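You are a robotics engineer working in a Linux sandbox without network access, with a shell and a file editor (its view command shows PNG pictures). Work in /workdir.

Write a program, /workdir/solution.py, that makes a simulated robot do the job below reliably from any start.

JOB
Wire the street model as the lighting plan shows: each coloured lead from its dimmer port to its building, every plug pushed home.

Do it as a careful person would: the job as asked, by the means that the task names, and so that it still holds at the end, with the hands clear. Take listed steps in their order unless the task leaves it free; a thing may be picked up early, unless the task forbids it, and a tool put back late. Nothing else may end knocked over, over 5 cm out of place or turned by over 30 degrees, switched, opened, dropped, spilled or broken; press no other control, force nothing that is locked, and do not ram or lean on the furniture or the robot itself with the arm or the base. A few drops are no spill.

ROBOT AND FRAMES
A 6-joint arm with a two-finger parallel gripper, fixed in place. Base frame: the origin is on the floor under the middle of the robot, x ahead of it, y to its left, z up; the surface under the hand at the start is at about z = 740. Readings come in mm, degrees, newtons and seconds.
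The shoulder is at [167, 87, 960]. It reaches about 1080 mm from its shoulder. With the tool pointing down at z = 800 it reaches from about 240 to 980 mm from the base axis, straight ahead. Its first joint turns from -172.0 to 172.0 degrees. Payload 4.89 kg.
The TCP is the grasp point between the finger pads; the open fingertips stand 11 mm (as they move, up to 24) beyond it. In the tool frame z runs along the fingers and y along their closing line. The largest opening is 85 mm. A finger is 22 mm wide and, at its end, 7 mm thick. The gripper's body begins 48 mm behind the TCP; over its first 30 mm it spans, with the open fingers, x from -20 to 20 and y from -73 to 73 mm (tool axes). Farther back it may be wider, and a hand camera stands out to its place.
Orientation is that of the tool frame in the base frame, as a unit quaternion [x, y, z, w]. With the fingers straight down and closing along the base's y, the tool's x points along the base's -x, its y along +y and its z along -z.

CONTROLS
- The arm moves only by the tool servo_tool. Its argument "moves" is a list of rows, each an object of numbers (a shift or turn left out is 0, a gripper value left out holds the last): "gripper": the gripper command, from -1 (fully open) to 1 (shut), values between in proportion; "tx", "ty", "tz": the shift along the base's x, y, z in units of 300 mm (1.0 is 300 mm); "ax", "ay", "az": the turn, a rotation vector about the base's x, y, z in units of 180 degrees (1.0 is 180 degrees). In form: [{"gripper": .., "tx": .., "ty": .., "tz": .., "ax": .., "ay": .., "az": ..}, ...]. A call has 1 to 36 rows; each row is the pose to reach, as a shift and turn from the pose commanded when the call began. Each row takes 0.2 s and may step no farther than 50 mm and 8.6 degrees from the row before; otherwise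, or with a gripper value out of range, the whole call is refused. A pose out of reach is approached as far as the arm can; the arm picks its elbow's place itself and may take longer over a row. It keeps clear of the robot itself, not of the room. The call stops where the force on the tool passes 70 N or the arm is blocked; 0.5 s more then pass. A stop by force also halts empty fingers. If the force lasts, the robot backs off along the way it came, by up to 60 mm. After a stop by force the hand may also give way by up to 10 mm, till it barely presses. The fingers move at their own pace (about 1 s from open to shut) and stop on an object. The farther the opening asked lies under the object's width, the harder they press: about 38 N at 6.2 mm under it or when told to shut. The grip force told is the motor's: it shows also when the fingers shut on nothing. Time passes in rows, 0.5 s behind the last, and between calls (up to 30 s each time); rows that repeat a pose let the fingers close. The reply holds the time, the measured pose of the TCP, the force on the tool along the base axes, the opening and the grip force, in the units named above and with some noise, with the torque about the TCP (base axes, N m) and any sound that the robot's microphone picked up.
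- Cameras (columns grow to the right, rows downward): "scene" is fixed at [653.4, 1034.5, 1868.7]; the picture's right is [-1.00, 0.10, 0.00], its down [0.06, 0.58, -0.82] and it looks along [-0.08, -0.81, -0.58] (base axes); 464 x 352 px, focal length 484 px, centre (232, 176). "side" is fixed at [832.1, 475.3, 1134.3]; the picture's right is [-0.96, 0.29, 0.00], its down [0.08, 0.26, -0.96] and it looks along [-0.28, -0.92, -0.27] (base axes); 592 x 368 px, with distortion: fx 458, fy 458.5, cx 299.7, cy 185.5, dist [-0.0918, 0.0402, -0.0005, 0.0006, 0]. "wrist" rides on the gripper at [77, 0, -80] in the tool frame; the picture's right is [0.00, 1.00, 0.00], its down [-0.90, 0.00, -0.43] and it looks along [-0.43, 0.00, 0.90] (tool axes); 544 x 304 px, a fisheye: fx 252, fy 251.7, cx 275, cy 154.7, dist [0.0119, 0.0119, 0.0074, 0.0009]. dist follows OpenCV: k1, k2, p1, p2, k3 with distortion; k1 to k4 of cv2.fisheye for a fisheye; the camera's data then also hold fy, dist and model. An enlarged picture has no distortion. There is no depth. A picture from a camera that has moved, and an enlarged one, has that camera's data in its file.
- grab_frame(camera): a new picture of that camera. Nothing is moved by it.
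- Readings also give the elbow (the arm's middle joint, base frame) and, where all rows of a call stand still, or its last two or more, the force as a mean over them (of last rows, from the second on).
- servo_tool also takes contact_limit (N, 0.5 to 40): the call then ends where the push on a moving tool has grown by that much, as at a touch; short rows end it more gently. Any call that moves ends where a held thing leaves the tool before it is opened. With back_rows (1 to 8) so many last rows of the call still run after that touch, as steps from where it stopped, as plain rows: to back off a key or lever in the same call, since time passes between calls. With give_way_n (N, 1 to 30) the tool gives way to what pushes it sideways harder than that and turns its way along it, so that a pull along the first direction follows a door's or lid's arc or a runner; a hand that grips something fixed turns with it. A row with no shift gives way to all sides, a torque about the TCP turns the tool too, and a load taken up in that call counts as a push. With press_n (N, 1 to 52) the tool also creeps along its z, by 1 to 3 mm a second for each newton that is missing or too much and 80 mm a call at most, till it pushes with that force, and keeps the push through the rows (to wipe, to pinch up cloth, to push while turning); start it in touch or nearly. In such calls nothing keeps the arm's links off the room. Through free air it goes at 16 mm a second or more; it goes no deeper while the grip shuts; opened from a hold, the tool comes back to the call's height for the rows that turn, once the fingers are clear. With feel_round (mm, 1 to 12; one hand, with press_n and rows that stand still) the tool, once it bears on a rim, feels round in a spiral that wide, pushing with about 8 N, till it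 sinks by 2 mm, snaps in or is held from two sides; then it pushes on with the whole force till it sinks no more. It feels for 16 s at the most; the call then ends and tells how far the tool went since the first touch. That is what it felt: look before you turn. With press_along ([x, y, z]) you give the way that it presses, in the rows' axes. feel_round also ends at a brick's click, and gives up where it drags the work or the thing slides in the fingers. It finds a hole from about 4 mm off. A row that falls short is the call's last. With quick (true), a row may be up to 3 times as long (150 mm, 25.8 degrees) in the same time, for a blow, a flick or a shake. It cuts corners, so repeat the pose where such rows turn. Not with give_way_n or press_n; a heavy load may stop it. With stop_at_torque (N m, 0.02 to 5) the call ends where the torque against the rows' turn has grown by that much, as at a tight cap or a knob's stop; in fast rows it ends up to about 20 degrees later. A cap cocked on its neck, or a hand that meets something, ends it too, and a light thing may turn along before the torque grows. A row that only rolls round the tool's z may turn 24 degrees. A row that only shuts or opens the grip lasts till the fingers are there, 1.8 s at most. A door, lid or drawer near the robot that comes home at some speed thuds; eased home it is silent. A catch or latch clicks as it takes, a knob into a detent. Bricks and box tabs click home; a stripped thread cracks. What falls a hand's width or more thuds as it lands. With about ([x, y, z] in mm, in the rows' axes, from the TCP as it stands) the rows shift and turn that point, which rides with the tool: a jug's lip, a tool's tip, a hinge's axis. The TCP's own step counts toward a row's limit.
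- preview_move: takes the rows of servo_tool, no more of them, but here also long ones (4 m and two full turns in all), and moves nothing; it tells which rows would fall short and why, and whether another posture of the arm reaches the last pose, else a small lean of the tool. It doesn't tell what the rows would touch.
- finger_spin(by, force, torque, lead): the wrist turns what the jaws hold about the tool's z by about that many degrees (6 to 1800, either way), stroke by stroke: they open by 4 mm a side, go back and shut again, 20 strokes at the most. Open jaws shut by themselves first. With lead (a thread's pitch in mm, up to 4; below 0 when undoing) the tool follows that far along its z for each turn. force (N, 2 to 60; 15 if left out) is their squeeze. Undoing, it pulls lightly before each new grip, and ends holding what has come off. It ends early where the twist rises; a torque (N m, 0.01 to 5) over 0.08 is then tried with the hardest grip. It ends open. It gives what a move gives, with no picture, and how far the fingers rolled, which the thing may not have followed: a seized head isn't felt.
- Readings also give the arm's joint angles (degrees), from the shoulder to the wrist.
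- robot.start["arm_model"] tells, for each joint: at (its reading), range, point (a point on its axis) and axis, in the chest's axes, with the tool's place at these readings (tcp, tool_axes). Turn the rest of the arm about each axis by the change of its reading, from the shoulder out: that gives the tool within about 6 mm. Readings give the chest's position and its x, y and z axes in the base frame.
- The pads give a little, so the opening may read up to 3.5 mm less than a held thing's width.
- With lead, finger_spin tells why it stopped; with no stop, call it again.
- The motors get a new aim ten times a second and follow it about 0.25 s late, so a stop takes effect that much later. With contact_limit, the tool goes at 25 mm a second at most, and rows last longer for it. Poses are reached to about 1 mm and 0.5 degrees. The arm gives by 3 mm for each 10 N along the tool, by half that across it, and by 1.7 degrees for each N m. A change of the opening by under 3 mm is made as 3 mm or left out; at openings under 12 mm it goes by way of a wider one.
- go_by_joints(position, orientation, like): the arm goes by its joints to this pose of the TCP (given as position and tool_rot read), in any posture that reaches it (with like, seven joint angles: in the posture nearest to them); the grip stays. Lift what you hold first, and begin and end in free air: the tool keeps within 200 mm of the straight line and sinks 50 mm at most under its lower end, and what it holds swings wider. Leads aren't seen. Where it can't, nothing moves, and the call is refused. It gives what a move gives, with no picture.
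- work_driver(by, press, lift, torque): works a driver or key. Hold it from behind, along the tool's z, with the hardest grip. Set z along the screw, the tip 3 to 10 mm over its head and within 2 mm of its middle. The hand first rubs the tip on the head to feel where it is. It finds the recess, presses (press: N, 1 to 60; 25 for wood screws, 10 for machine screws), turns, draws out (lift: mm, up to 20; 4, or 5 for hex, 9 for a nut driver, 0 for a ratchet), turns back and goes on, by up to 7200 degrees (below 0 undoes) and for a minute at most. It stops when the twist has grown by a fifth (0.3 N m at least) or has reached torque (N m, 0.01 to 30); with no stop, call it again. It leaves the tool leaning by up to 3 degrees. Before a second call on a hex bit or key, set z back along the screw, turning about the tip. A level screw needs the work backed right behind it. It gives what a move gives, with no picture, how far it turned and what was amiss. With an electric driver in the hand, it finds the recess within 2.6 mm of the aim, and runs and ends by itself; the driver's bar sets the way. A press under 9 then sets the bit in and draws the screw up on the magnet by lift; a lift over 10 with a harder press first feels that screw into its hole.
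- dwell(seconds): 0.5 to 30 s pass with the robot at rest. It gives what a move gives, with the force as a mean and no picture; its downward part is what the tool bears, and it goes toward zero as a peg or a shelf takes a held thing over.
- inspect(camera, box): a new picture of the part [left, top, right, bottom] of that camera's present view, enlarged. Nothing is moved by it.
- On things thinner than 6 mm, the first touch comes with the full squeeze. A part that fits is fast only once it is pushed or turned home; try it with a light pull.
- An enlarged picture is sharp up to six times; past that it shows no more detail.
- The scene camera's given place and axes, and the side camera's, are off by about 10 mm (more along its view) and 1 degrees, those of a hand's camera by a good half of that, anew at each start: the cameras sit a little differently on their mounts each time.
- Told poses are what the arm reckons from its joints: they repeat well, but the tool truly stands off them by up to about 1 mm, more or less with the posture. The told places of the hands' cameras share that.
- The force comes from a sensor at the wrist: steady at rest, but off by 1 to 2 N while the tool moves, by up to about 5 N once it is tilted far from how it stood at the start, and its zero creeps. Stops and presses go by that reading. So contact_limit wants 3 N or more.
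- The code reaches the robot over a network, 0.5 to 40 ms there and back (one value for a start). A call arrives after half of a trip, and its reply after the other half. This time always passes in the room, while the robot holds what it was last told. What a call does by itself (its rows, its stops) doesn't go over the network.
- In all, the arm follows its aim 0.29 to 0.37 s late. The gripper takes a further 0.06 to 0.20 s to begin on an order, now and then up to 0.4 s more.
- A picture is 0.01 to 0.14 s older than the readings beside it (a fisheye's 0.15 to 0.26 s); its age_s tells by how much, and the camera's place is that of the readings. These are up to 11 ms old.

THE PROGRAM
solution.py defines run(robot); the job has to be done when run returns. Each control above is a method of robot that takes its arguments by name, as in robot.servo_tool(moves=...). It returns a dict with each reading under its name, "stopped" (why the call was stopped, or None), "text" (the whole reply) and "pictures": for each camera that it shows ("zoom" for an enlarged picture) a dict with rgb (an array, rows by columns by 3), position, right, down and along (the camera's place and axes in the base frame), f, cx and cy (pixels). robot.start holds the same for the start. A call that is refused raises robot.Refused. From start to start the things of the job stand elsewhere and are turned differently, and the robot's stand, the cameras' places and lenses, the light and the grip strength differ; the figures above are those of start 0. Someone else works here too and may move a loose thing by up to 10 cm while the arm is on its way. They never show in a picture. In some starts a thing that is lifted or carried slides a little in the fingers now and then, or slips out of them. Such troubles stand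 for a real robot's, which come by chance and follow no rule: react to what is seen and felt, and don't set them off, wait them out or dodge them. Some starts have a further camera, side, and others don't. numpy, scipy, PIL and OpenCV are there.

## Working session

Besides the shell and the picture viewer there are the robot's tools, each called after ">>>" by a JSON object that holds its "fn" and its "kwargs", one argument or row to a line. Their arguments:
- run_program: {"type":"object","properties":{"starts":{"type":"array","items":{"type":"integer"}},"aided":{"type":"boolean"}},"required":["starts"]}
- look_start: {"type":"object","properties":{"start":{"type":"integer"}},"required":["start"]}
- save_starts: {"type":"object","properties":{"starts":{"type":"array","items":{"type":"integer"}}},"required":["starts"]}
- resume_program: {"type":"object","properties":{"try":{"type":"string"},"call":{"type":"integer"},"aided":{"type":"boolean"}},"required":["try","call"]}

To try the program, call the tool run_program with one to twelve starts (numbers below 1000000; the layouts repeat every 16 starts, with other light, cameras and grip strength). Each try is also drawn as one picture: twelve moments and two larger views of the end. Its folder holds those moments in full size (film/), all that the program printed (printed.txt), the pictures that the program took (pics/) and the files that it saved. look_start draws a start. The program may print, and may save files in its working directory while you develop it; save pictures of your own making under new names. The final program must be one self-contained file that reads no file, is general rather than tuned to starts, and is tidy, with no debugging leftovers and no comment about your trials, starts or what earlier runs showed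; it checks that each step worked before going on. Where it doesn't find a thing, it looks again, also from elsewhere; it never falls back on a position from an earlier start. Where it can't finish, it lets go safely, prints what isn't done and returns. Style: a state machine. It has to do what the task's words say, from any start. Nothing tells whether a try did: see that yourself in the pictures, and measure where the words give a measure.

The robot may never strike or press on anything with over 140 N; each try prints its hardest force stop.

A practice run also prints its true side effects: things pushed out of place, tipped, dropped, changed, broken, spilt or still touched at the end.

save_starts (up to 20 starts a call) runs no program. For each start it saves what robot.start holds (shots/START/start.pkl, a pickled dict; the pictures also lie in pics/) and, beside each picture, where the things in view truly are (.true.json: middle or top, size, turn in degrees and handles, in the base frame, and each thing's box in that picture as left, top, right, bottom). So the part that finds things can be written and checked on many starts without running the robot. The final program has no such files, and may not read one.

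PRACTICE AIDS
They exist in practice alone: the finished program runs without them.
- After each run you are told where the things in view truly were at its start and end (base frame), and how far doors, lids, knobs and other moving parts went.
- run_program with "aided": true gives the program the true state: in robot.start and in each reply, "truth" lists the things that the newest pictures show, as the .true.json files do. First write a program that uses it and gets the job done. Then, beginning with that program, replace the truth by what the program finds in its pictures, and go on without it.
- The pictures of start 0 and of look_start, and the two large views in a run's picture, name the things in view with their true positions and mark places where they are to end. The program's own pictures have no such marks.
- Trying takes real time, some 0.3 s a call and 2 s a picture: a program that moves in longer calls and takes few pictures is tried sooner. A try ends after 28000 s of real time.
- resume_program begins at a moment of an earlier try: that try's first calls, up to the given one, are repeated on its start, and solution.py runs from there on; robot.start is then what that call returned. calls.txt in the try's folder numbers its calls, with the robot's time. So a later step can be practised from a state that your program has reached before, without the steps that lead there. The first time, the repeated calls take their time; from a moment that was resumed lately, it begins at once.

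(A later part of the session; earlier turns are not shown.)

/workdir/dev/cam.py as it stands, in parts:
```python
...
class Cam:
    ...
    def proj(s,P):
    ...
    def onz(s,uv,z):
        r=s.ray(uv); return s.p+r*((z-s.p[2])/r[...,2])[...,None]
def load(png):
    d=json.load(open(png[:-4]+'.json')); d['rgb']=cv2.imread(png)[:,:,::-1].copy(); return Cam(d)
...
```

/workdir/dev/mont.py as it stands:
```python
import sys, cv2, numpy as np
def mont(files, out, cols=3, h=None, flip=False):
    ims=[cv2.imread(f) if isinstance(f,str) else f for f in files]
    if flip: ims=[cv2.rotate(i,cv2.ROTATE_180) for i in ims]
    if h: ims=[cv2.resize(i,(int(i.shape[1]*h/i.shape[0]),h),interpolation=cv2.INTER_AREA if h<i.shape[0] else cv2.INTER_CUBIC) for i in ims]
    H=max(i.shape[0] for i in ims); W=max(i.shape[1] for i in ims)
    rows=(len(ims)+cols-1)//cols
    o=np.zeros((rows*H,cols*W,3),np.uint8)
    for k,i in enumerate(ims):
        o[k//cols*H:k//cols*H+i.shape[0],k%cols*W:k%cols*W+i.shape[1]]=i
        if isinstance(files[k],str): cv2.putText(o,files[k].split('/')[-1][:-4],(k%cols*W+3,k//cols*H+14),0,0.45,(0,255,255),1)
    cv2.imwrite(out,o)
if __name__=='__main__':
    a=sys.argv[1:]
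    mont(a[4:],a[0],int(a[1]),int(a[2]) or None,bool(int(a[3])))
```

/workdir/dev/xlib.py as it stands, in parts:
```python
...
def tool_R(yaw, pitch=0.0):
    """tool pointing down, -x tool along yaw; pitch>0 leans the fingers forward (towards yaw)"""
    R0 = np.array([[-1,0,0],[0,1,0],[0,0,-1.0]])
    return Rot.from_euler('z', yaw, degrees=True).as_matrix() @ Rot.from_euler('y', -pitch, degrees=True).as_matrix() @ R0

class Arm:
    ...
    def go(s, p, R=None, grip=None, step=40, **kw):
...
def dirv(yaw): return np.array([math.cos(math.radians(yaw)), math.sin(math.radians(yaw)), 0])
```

View /workdir/v/m.png

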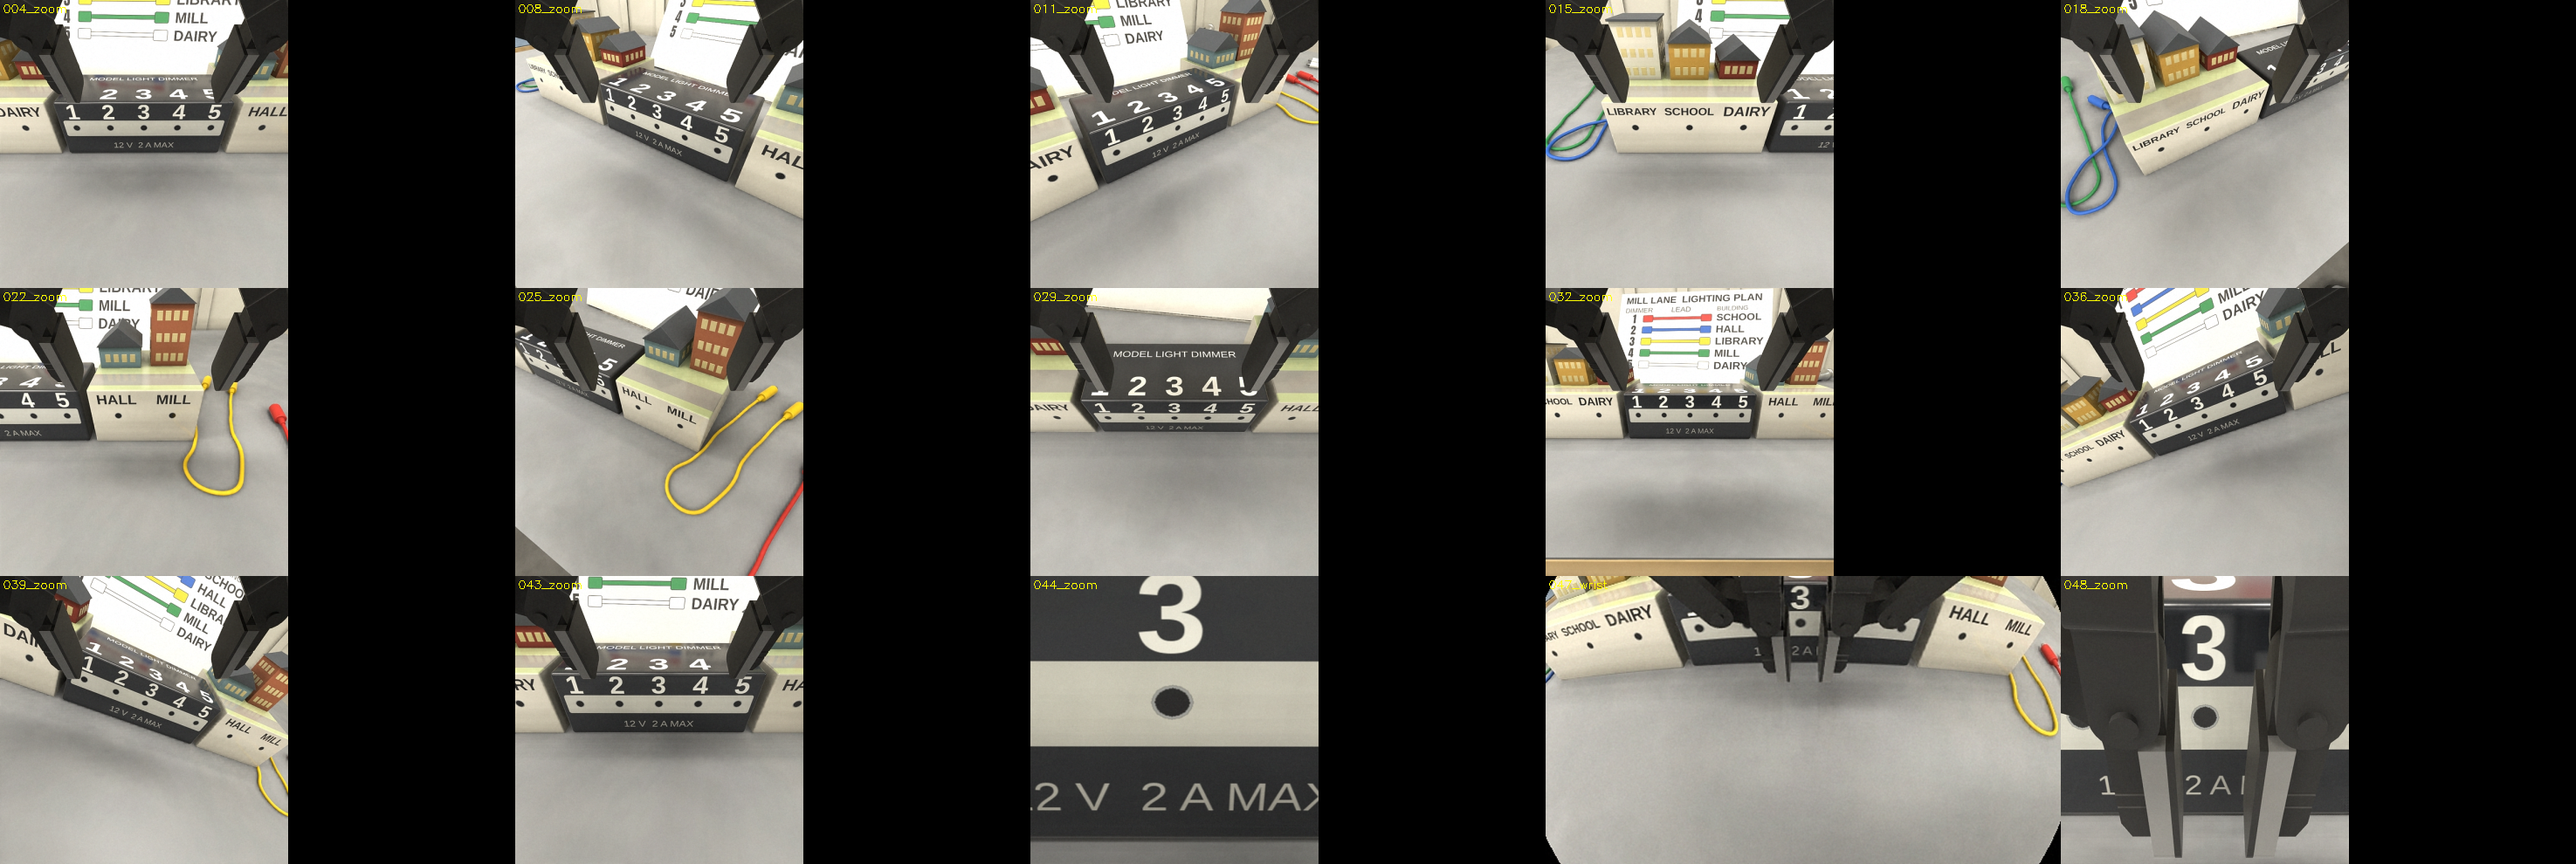

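```bash
cd /workdir; cat > /tmp/ba2.py <<'EOF'
import sys; sys.path.insert(0,'dev')
from cam import *
from xlib import dirv
from scipy.spatial.transform import Rotation as Rot
from scipy.optimize import least_squares
import copy
np.set_printoptions(precision=2,suppress=True,linewidth=150)
YS=np.array([243,185,127,72,36,0,-36,-72,-127,-185.])
def ortho(c,o,ex,ey,nx,ny):
    P=o+np.arange(nx)[None,:,None]*ex+np.arange(ny)[:,None,None]*ey
    uv=(c.proj(P)-0.5).astype(np.float32)
    return cv2.remap(c.rgb,uv[...,0],uv[...,1],cv2.INTER_LINEAR)
def holes(c,o,yaw):
    v=dirv(yaw+90); out=[]
    for j,y in enumerate(YS):
        s=0.25; n=129; o0=o+y*v+v*s*64+np.array([0,0,s*64])
        uv=c.proj(o+y*v)
        if not(15<uv[0]<529 and 15<uv[1]<529): continue
        g=ortho(c,o0,-v*s,np.array([0,0,-s]),n,n).mean(2).astype(np.float32)
        yy,xx=np.mgrid[-26:27,-26:27]; T=(np.hypot(xx,yy)*s>3.2).astype(np.float32)
        m=cv2.matchTemplate(g,T,cv2.TM_CCOEFF_NORMED); _,sc,_,(x0,y0)=cv2.minMaxLoc(m)
        if sc<0.85: continue
        w=g[y0:y0+53,x0:x0+53]; rr=np.hypot(xx,yy)*s
        hi=np.median(w[(rr>5)&(rr<6.5)]); lo=np.median(w[rr<2]); wt=np.clip((hi-w)/(hi-lo)-0.15,0,0.7)*(rr<5)
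        cx=x0+26+(wt*xx).sum()/wt.sum(); cy=y0+26+(wt*yy).sum()/wt.sum()
        out.append((j,c.proj(o0-v*s*cx+np.array([0,0,-s*cy])),sc))
    return out
O=[];C=[]
for k in range(12):
    r=pickle.load(open(f'runs/006_start0/k{k}.pkl','rb')); c=Cam(r['pictures']['zoom']); C.append(c)
    h=holes(c,np.array([490,-394,776.]),-45); print(k,[(j,round(s,2)) for j,_,s in h])
    O+=[(j,k,uv) for j,uv,_ in h]
def fix(c,x):
    c=copy.copy(c); c.p=c.p+x[:3]@c.R; c.R=Rot.from_rotvec(x[3:6],degrees=True).as_matrix().T@c.R; return c
def res(x):
    P=x[6:].reshape(-1,3); F=[fix(c,x) for c in C]
    return np.concatenate([F[k].proj(P[j])-uv for j,k,uv in O]+[x[:3]/5*.3,x[3:6]/.5*.3])
P0=np.array([490,-394,776.])+YS[:,None]*dirv(45)
r=least_squares(res,np.r_[np.zeros(6),np.ravel(P0)],loss='soft_l1'); print(r.x[:6]); print(np.sqrt(np.mean(r.fun**2)))
print(np.sqrt(np.diag(np.linalg.inv(r.jac.T@r.jac)))[:9]*.5)
e=r.fun[:-6].reshape(-1,2)
for k in range(12): print(k,e[[i for i,o in enumerate(O) if o[1]==k]].mean(0),e[[i for i,o in enumerate(O) if o[1]==k]].std(0))
Ps=r.x[6:].reshape(-1,3); print(Ps)
d=Ps[-1]-Ps[0]; d/=np.linalg.norm(d); print(np.degrees(np.arctan2(d[1],d[0])),(Ps-Ps[5])@d,(Ps-Ps[5])@np.array([-d[1],d[0],0]))
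c=fix(load('runs/004_start0/pics/009_zoom.png'),r.x)
def M(x,y): return np.array([543.5-(x-544),543.5-(y-544)])
pts=[c.onz(M(x,y),747) for x,y in [(676,944),(734,945),(932,946),(995,947),(830,900),(830,991),(715,926),(715,963),(1050,935),(1050,962)]]
print([round(np.linalg.norm(p-pts[0]),1) for p in pts[:4]], np.linalg.norm(pts[4]-pts[5]),np.linalg.norm(pts[6]-pts[7]),np.linalg.norm(pts[8]-pts[9]),pts[0],pts[3],(pts[0]+pts[3])/2)
pickle.dump(r.x,open('/tmp/cal0.pkl','wb'))
EOF
python3 /tmp/ba2.py
```

```text
0 [(2, 0.94), (3, 0.95), (4, 0.95), (5, 0.95), (6, 0.95), (7, 0.95), (8, 0.93)]
1 [(0, 0.91), (1, 0.92), (3, 0.94), (4, 0.94), (5, 0.95), (6, 0.95), (7, 0.95), (8, 0.95)]
2 [(2, 0.93), (3, 0.94), (4, 0.94), (5, 0.94), (6, 0.93), (7, 0.93)]
3 [(0, 0.94), (1, 0.94), (2, 0.94), (3, 0.94)]
4 [(0, 0.92), (1, 0.93), (2, 0.92), (5, 0.91), (6, 0.9)]
5 [(6, 0.95), (7, 0.95), (8, 0.94), (9, 0.93)]
6 [(3, 0.91), (4, 0.92), (7, 0.93), (8, 0.93), (9, 0.93)]
7 [(2, 0.92), (3, 0.93), (4, 0.93), (5, 0.93), (6, 0.93), (7, 0.93), (8, 0.92)]
8 [(1, 0.94), (2, 0.94), (3, 0.94), (4, 0.95), (5, 0.94), (6, 0.94), (7, 0.94), (8, 0.93), (9, 0.93)]
9 [(1, 0.93), (2, 0.93), (3, 0.94), (4, 0.94), (5, 0.94), (6, 0.95), (7, 0.95), (8, 0.93)]
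10 [(2, 0.94), (4, 0.94), (5, 0.94), (6, 0.94), (7, 0.94), (8, 0.93), (9, 0.93)]
11 [(3, 0.95), (4, 0.95), (5, 0.95), (6, 0.95), (7, 0.95)]
[ 2.25 -3.1  -6.87 -0.04 -0.01 -0.04]
0.12321578687783397
[0.25 0.29 0.2  0.06 0.05 0.03 0.35 0.26 0.38]
0 [0.25 0.12] [0.09 0.06]
1 [-0.03 -0.08] [0.05 0.04]
2 [-0.04  0.14] [0.04 0.04]
3 [0.12 0.07] [0.04 0.04]
4 [-0.07  0.02] [0.01 0.06]
5 [-0.03  0.07] [0.03 0.02]
6 [0.15 0.06] [0.11 0.06]
7 [-0.11  0.11] [0.05 0.06]
8 [-0.12 -0.1 ] [0.03 0.04]
9 [ 0.   -0.19] [0.05 0.02]
10 [-0.07 -0.  ] [0.08 0.03]
11 [ 0.05 -0.08] [0.05 0.02]
[[ 658.57 -216.27  777.77]
 [ 617.52 -257.29  777.86]
 [ 576.52 -298.35  777.86]
 [ 537.58 -337.25  777.87]
 [ 512.18 -362.73  777.85]
 [ 486.65 -388.17  777.92]
 [ 461.16 -413.65  777.94]
 [ 435.75 -439.22  777.96]
 [ 396.72 -478.08  778.03]
 [ 355.72 -519.12  778.07]]
-134.99967537773912 [-243.11 -185.09 -127.06  -72.01  -36.04    0.     36.04   72.09  127.16  185.17] [ 0.01 -0.01  0.04  0.    0.06  0.   -0.01  0.1  -0.02  0.01]
[np.float64(0.0), np.float64(9.1), np.float64(40.1), np.float64(50.0)] 13.900451175306829 5.662916959882293 4.139363509007614 [ 256.15 -705.65  747.  ] [ 230.93 -662.48  747.  ] [ 243.54 -684.06  747.  ]
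```

```bash
cd /workdir; cat dev/xlib.py > solution.py; cat >> solution.py <<'EOF'

def run(robot):
    a = Arm(robot)
    PITCH=10
    g = 23.2-(6-11*math.sin(math.radians(PITCH)))/math.cos(math.radians(PITCH))
    def goG(G, yaw, **kw):
        R=tool_R(yaw,PITCH); return a.go(np.array(G)-R@[0,0,g],R,**kw)
    def snap():
        robot.inspect(camera='scene', box=[100,110,360,270])
    c=np.array([244,-684.5,747.]); yaw=-59
    goG(c+[0,0,200],yaw,grip=0.15)
    goG(c+[0,0,30],yaw)
    r=goG(c,yaw,step=5,contact_limit=6); print(r['position'],r['stopped'])
    r=robot.servo_tool(moves=[dict(gripper=1)]); print(r['finger_gap'],r['grasp_force'],r['wrist_force'],r['position'])
    robot.inspect(camera='wrist', box=[205,164,345,304])
    r=goG(c+[0,0,200],yaw,step=20); print(r['finger_gap'],r['grasp_force'],r['wrist_force'],r['position'])
    robot.inspect(camera='wrist', box=[205,164,345,304]); snap()
    u=dirv(-45); v=dirv(45); o=np.array([486.65,-388.17,777.9])+72*v
    r=goG(o-100*u+[0,0,170],-45,step=20); snap()
    r=goG(o-40*u,-45,step=20); snap()
    r0=robot.dwell(seconds=1); print(r0['mean force'])
    robot.inspect(camera='wrist', box=[205,164,345,304])
    r=goG(o-28*u,-45,step=5)
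    robot.inspect(camera='wrist', box=[205,164,345,304])
    for d in np.arange(27,9,-1.0):
        r=goG(o-d*u,-45); f=np.array(r['wrist_force'])-r0['mean force']
        G=np.array(r['position'])+Rot.from_quat(r['tool_rot']).apply([0,0,g])-o
        print(d, np.round([G@u,G@v,G[2]],1), np.round([f@u,f@v,f[2]],1), r['stopped'], r['finger_gap'], [l for l in r['text'].split('\n') if 'sound' in l or 'click' in l or 'heard' in l])
        if f@u<-35: break
    robot.inspect(camera='wrist', box=[205,164,345,304])
    r=goG(o-15*u,-45)
    r=robot.servo_tool(moves=[dict(gripper=0.35)]); print(r['text'])
    r=goG(o-15*u+[0,0,100],-45,step=20)
    robot.grab_frame(camera='wrist'); snap()
EOF
```

```text
(no output)
```

>>> {"fn": "run_program", "kwargs": {
  "starts": [0],
  "aided": true
}}

```text
start 0: the program ran to its end; ended at 42 s after 40 calls; force stops 0; side effects: none; picture: runs/007_start0/film.png
truly, at the start (base frame, mm): red model lead middle [199.0, -564.0, 743.0]; red plug middle [282.0, -662.0, 747.0], turned -149.0 degrees; red plug middle [245.0, -685.0, 747.0], turned -149.0 degrees; blue model lead middle [748.0, -223.0, 744.0]; blue plug middle [803.0, -291.0, 747.0], turned -105.0 degrees; blue plug middle [791.0, -334.0, 747.0], turned -105.0 degrees; yellow model lead middle [328.0, -574.0, 743.0]; yellow plug middle [404.0, -681.0, 747.0], turned -158.0 degrees; yellow plug middle [363.0, -697.0, 747.0], turned -158.0 degrees; green model lead middle [804.0, -213.0, 743.0]; green plug middle [911.0, -285.0, 747.0], turned -134.0 degrees; green plug middle [881.0, -317.0, 747.0], turned -134.0 degrees; white model lead middle [64.0, -735.0, 743.0]; white plug middle [189.0, -768.0, 747.0], turned -115.0 degrees; white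 plug middle [170.0, -808.0, 747.0], turned -115.0 degrees
truly, at the end (base frame, mm): red model lead middle [365.0, -338.0, 756.0]; red plug middle [311.0, -508.0, 747.0], turned -11.0 degrees; red plug middle [528.0, -327.0, 778.0], turned -135.0 degrees; blue model lead middle [748.0, -223.0, 744.0]; blue plug middle [803.0, -291.0, 747.0], turned -105.0 degrees; blue plug middle [791.0, -334.0, 747.0], turned -105.0 degrees; yellow model lead middle [328.0, -572.0, 743.0]; yellow plug middle [363.0, -696.0, 747.0], turned -160.0 degrees; green model lead middle [804.0, -213.0, 743.0]; green plug middle [911.0, -285.0, 747.0], turned -134.0 degrees; green plug middle [881.0, -317.0, 747.0], turned -134.0 degrees; white model lead middle [64.0, -735.0, 743.0]; white plug middle [189.0, -768.0, 747.0], turned -115.0 degrees; white plug middle [170.0, -808.0, 747.0], turned -115.0 degrees; lighting plan middle [718.0, -621.0, 872.0], turned -143.0 degrees
[241.7, -681.6, 765.7] None
13.9 38.0 [0.1, -0.7, 1.1] [241.7, -681.6, 765.6]
13.9 37.4 [0.0, -0.7, 0.6] [241.6, -681.4, 965.7]
[-0.01, -1.19, 0.29]
27.0 [-27.8  -0.6  -0.4] [-0.5  0.4 -0.1] None 13.9 []
26.0 [-26.6  -0.8  -0.3] [-0.2 -0.1  0. ] None 13.9 []
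25.0 [-25.5   0.   -0.4] [-0.3 -0.  -0.2] None 13.9 []
24.0 [-24.4   0.3  -0.1] [ 0.1  1.1 -0.7] None 13.9 []
23.0 [-24.2   0.2  -0.1] [-1.6  2.8  0.4] None 13.9 []
22.0 [-23.2   0.2  -0.3] [-2.7  1.4  0.5] None 13.9 []
21.0 [-22.5   0.2  -0.3] [-3.7  1.3  0.3] None 13.9 []
20.0 [-21.9   0.1   0.1] [-4.9  1.1  0.6] None 13.9 []
19.0 [-21.6   0.    0.2] [-6.2  3.4  1.2] None 13.9 []
18.0 [-20.6   0.3  -0.1] [-7.1  1.7  1.1] None 13.9 []
17.0 [-20.3   0.3  -0.1] [-8.3  1.4  1.4] None 13.9 []
16.0 [-19.5   0.3   0.2] [-11.4   1.5   2.1] None 13.9 []
15.0 [-19.3   0.3   0.2] [-12.4   1.4   2. ] None 13.9 []
14.0 [-19.    0.3   0.2] [-13.1   1.4   2. ] None 13.9 []
13.0 [-17.1   0.4   0.1] [-12.6   2.3   1.7] None 13.9 []
12.0 [-16.4   0.4   0.1] [-12.6   2.    1.8] None 13.9 []
11.0 [-15.6   0.3   0.2] [-12.6   1.6   1.8] None 13.9 ['heard: snap']
10.0 [-14.9   0.3   0.2] [-12.8   1.8   1.9] None 13.9 []
t: 40.1
position: [524.0, -324.2, 796.7]
tool_rot: [0.38, 0.921, -0.033, 0.081]
wrist_force: [0.3, -0.5, 0.1]
mean force: [1.02, -0.31, -0.13]
wrist_torque: [0.06, 0.06, 0.02]
finger_gap: 27.5
grasp_force: 0.0
joint angles: [-49.0, 26.2, 0.0, 119.4, 155.6, 89.3, -4.0]
elbow: [188.0, -136.8, 1341.0]
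joints allow a turn about the tool's z of: [170.0, -170.0]
chest position: [0.0, 0.1, 960.1]
chest axes: [[1.0, 0.0, 0.0], [0.0, 1.0, 0.0], [0.0, 0.0, 1.0]]
```

```bash
cd /workdir; p=runs/007_start0/pics; python3 dev/mont.py v/m.png 4 350 0 $(ls $p/*.png | tail -n +4)
```

```text
(no output)
```

View /workdir/v/m.png

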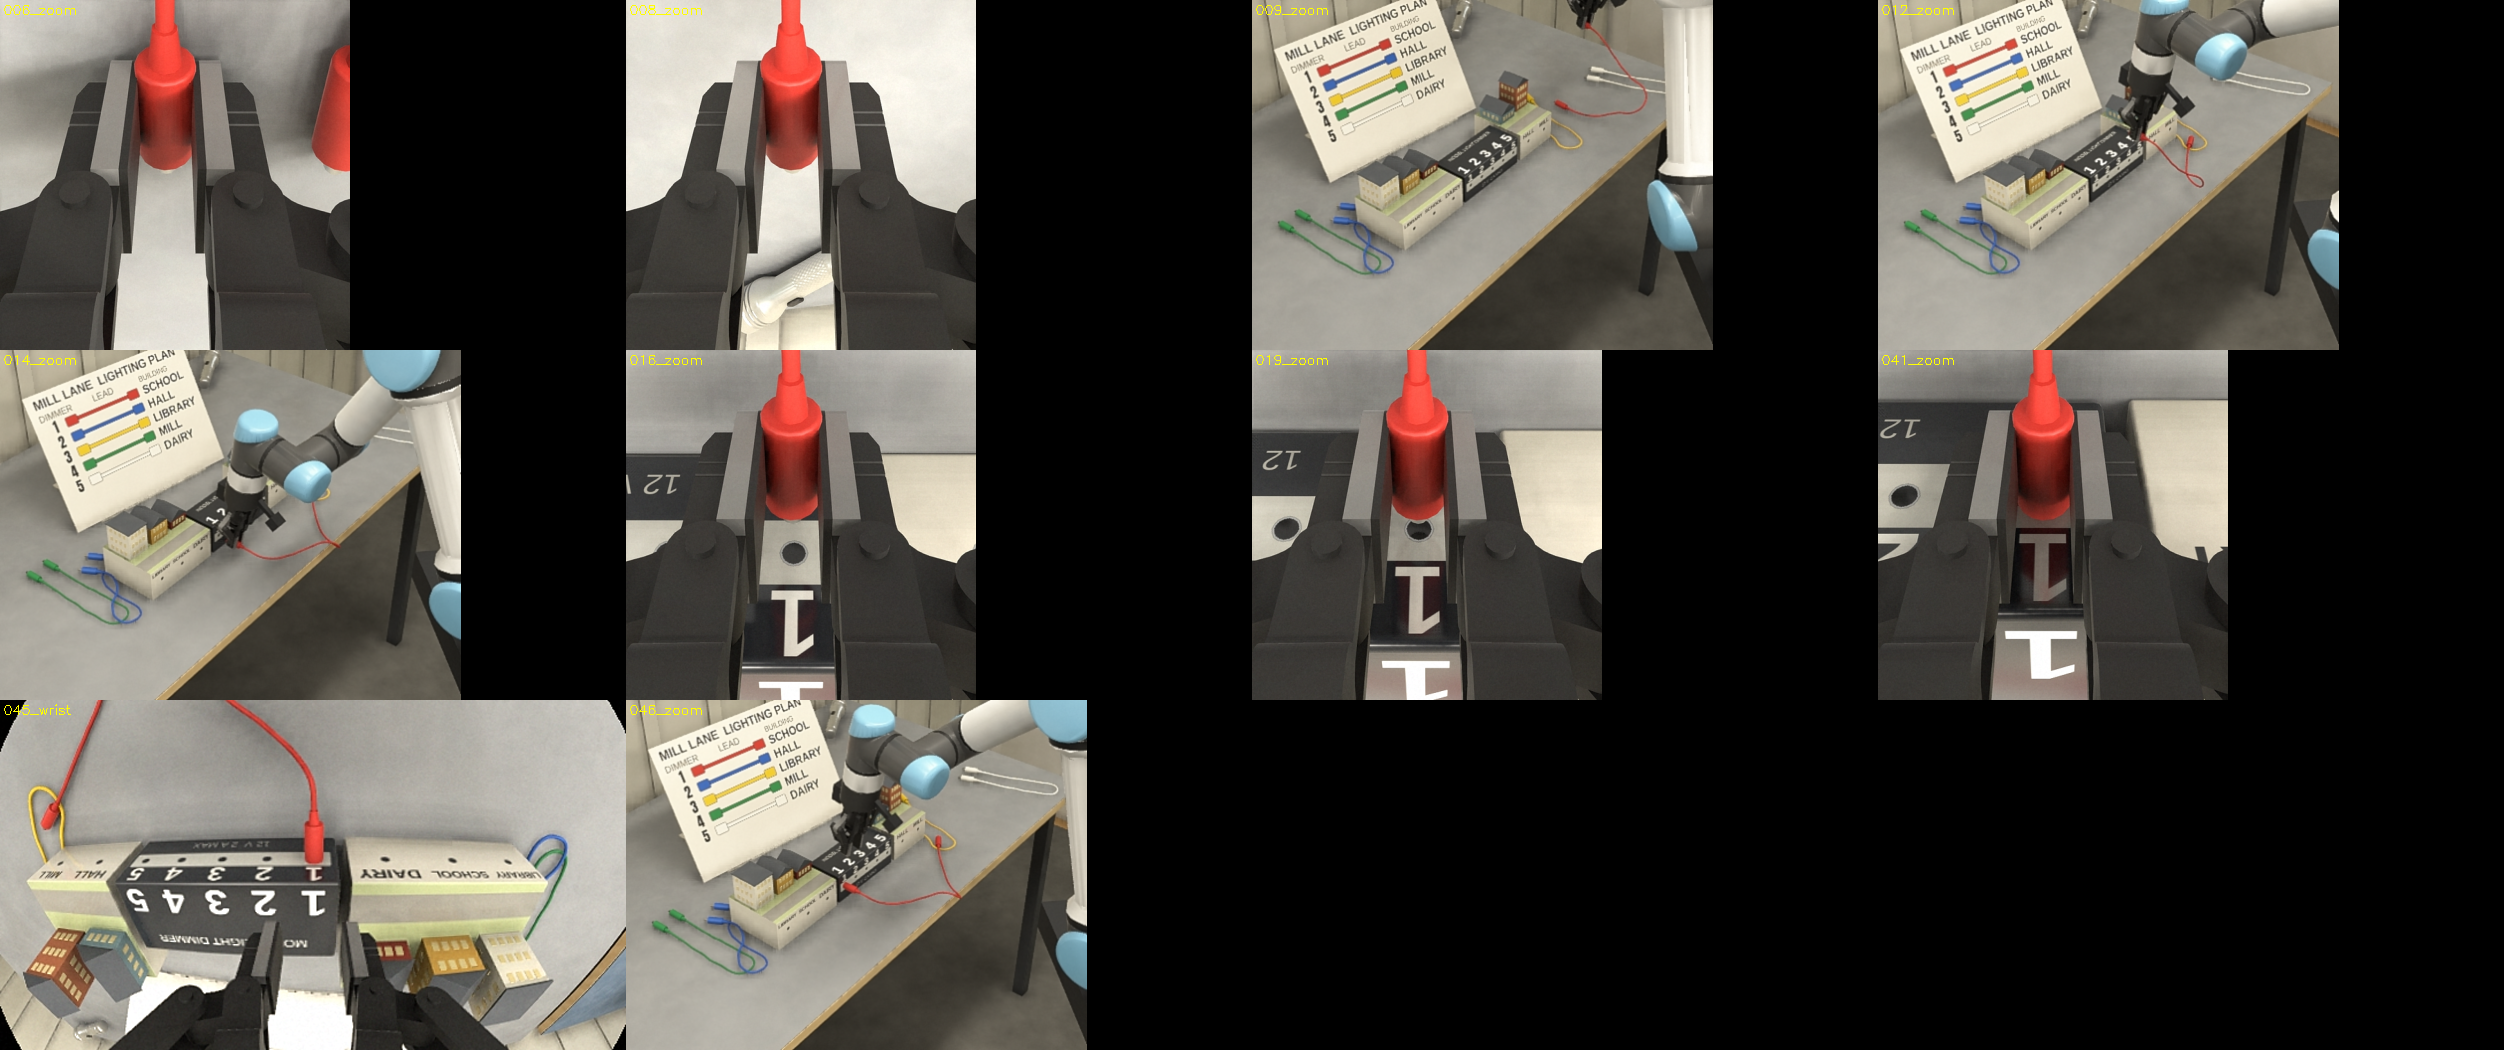

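```bash
cd /workdir; cat > /tmp/t.py <<'EOF'
import sys; sys.path.insert(0,'dev')
from cam import *
from xlib import dirv
from mont import mont
from scipy.spatial.transform import Rotation as Rot
import copy
np.set_printoptions(precision=1,suppress=True,linewidth=150)
x=pickle.load(open('/tmp/cal0.pkl','rb'))
def fix(c):
    c=copy.copy(c); c.p=c.p+x[:3]@c.R; c.R=Rot.from_rotvec(x[3:6],degrees=True).as_matrix().T@c.R; return c
def ortho(c,o,ex,ey,nx,ny):
    P=o+np.arange(nx)[None,:,None]*ex+np.arange(ny)[:,None,None]*ey
    uv=(c.proj(P)-0.5).astype(np.float32)
    return cv2.remap(c.rgb,uv[...,0],uv[...,1],cv2.INTER_LINEAR)[:,:,::-1].copy()
o=np.array([486.65,-388.17,740]); u=dirv(-45); v=dirv(45); ez=np.array([0,0,1.])
C=[fix(Cam(pickle.load(open(f'runs/006_start0/k{k}.pkl','rb'))['pictures']['zoom'])) for k in range(12)]
face=np.zeros((180,1100,3),np.uint8)
for k,(a,b) in {3:(0,380),0:(380,760),5:(760,1100)}.items():
    face[:,a:b]=ortho(C[k],o+290*v+80*ez,-v*.5,-ez*.5,1100,180)[:,a:b]
for z in range(0,81,10): cv2.line(face,(0,160-2*z),(15,160-2*z),(0,0,255)); 
for s in range(-280,260,20): cv2.line(face,(580+2*s,170),(580+2*s,180),(0,0,255) if s%100 else (255,0,0))
top=fix(Cam(pickle.load(open('runs/005_start0/o2.pkl','rb'))['pictures']['zoom']))
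t=ortho(top,o+290*v+160*u+64*ez,-v*.5,-u*.5,1100,360)
for z in range(0,161,20): cv2.line(t,(0,320-2*z),(15,320-2*z),(0,0,255)); 
hs=np.zeros((340,1100,3),np.uint8)
for k,(a,b) in {3:(0,500),5:(500,1100)}.items():
    hs[:,a:b]=ortho(C[k],o+290*v+200*ez+62*u,-v*.5,-ez*.5,1100,340)[:,a:b]
for z in range(40,201,20): cv2.line(hs,(0,400-2*z),(15,400-2*z),(0,0,255)); 
cv2.imwrite('v/m.png',np.vstack([hs,t,face]))
EOF
python3 /tmp/t.py
```

```text
(no output)
```

View /workdir/v/m.png

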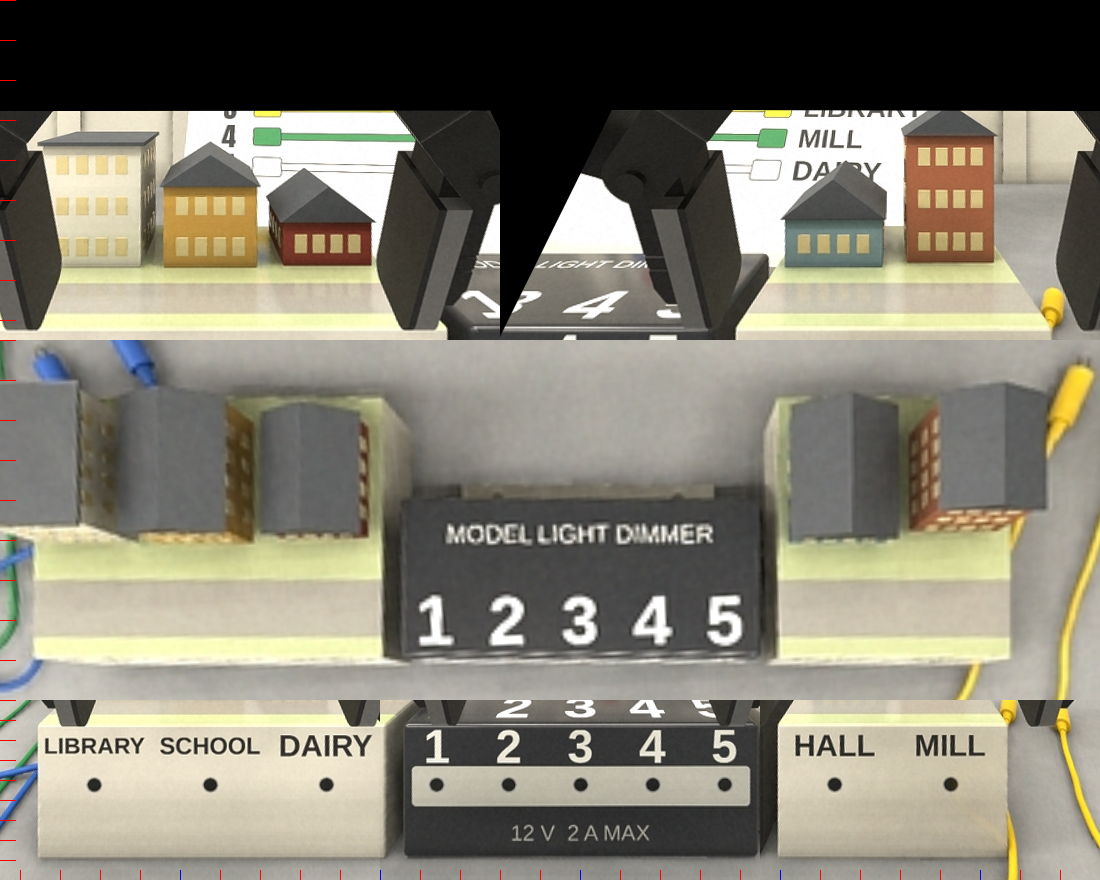

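```bash
cd /workdir; cat dev/xlib.py > solution.py; cat >> solution.py <<'EOF'

def run(robot):
    a = Arm(robot)
    PITCH=10
    g = 23.2-(6-11*math.sin(math.radians(PITCH)))/math.cos(math.radians(PITCH))
    def goG(G, yaw, pitch=PITCH, **kw):
        R=tool_R(yaw,pitch); return a.go(np.array(G)-R@[0,0,g],R,**kw)
    def snap():
        r=robot.inspect(camera='scene', box=[110,10,400,260])
        print([ (t['name'][:1],t['centre'],t['yaw'],t['tilt']) for t in r['truth'] if t['name']=='red plug'] if isinstance(r['truth'],list) else [ (t['name'][:1],t['centre'],t['yaw'],t['tilt']) for t in r['truth']['things'] if t['name']=='red plug'])
    u=dirv(-45); v=dirv(45); o=np.array([486.65,-388.17,740])
    def M(s,d,h): return o-s*v+d*u+[0,0,h]
    c=np.array([244,-684.5,747.]); yaw=-59
    goG(c+[0,0,200],yaw,grip=0.15)
    goG(c,yaw,step=20)
    r=robot.servo_tool(moves=[dict(gripper=1)])
    goG(c+[0,0,300],yaw,step=30); snap()
    goG(c+[0,0,420],yaw,step=30); snap()
    goG(c+[0,0,520],yaw,step=30); snap()
    goG(M(120,-60,520),-45,step=30); snap()
    robot.dwell(seconds=1); snap()
    robot.inspect(camera='side', box=[150,0,592,368])
    for k in range(1,5):
        t=k/4; 
        goG(M(120-305*t,-60,450-350*t),-45,step=20); snap()
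    goG(M(-185,-45,38),-45,step=20); snap()
EOF
```

```text
(no output)
```

>>> {"fn": "run_program", "kwargs": {
  "starts": [0],
  "aided": true
}}

```text
start 0: the program ran to its end; ended at 27 s after 24 calls; force stops 0; side effects: street red lead b is still touched; picture: runs/008_start0/film.png
truly, at the start (base frame, mm): red model lead middle [199.0, -564.0, 743.0]; red plug middle [282.0, -662.0, 747.0], turned -149.0 degrees; red plug middle [245.0, -685.0, 747.0], turned -149.0 degrees; blue model lead middle [748.0, -223.0, 744.0]; blue plug middle [803.0, -291.0, 747.0], turned -105.0 degrees; blue plug middle [791.0, -334.0, 747.0], turned -105.0 degrees; yellow model lead middle [328.0, -574.0, 743.0]; yellow plug middle [404.0, -681.0, 747.0], turned -158.0 degrees; yellow plug middle [363.0, -697.0, 747.0], turned -158.0 degrees; green model lead middle [804.0, -213.0, 743.0]; green plug middle [911.0, -285.0, 747.0], turned -134.0 degrees; green plug middle [881.0, -317.0, 747.0], turned -134.0 degrees; white model lead middle [64.0, -735.0, 743.0]; white plug middle [189.0, -768.0, 747.0], turned -115.0 degrees; white plug middle [170.0, -808.0, 747.0], turned -115.0 degrees
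truly, at the end (base frame, mm): red model lead middle [432.0, -272.0, 751.0]; red plug middle [358.0, -462.0, 747.0], turned -24.0 degrees; red plug middle [586.0, -226.0, 778.0], turned -135.0 degrees; blue model lead middle [748.0, -223.0, 744.0]; blue plug middle [803.0, -291.0, 747.0], turned -105.0 degrees; blue plug middle [791.0, -334.0, 747.0], turned -105.0 degrees; yellow model lead middle [316.0, -583.0, 743.0]; green model lead middle [804.0, -213.0, 743.0]; green plug middle [911.0, -285.0, 747.0], turned -134.0 degrees; green plug middle [881.0, -317.0, 747.0], turned -134.0 degrees; white model lead middle [64.0, -735.0, 743.0]; white plug middle [189.0, -768.0, 747.0], turned -115.0 degrees; white plug middle [170.0, -808.0, 747.0], turned -115.0 degrees; lighting plan middle [718.0, -621.0, 872.0], turned -143.0 degrees
[('r', [299.0, -661.0, 747.0], 45.0, 89), ('r', [244.0, -685.0, 1047.0], -149.0, 90)]
[('r', [73.0, -600.0, 767.0], 56.0, 22), ('r', [244.0, -685.0, 1167.0], -149.0, 90)]
[('r', [225.0, -593.0, 844.0], 31.0, 5), ('r', [244.0, -685.0, 1266.0], -149.0, 90)]
[('r', [409.0, -345.0, 847.0], 36.0, 16), ('r', [359.0, -431.0, 1260.0], -135.0, 90)]
[('r', [383.0, -412.0, 838.0], 38.0, 13), ('r', [359.0, -431.0, 1260.0], -135.0, 90)]
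[('r', [367.0, -366.0, 754.0], 12.0, 60), ('r', [414.0, -377.0, 1102.0], -135.0, 90)]
[('r', [330.0, -538.0, 754.0], -23.0, 61), ('r', [467.0, -323.0, 1015.0], -135.0, 90)]
[('r', [351.0, -459.0, 747.0], -24.0, 90), ('r', [521.0, -269.0, 927.0], -135.0, 90)]
[('r', [357.0, -461.0, 747.0], -24.0, 90), ('r', [575.0, -215.0, 840.0], -135.0, 90)]
[('r', [358.0, -462.0, 747.0], -24.0, 90), ('r', [586.0, -226.0, 778.0], -135.0, 90)]
```

```bash
cd /workdir; p=runs/008_start0/pics; python3 dev/mont.py v/m.png 4 350 0 $(ls $p/*.png | tail -n +4)
```

```text
(no output)
```

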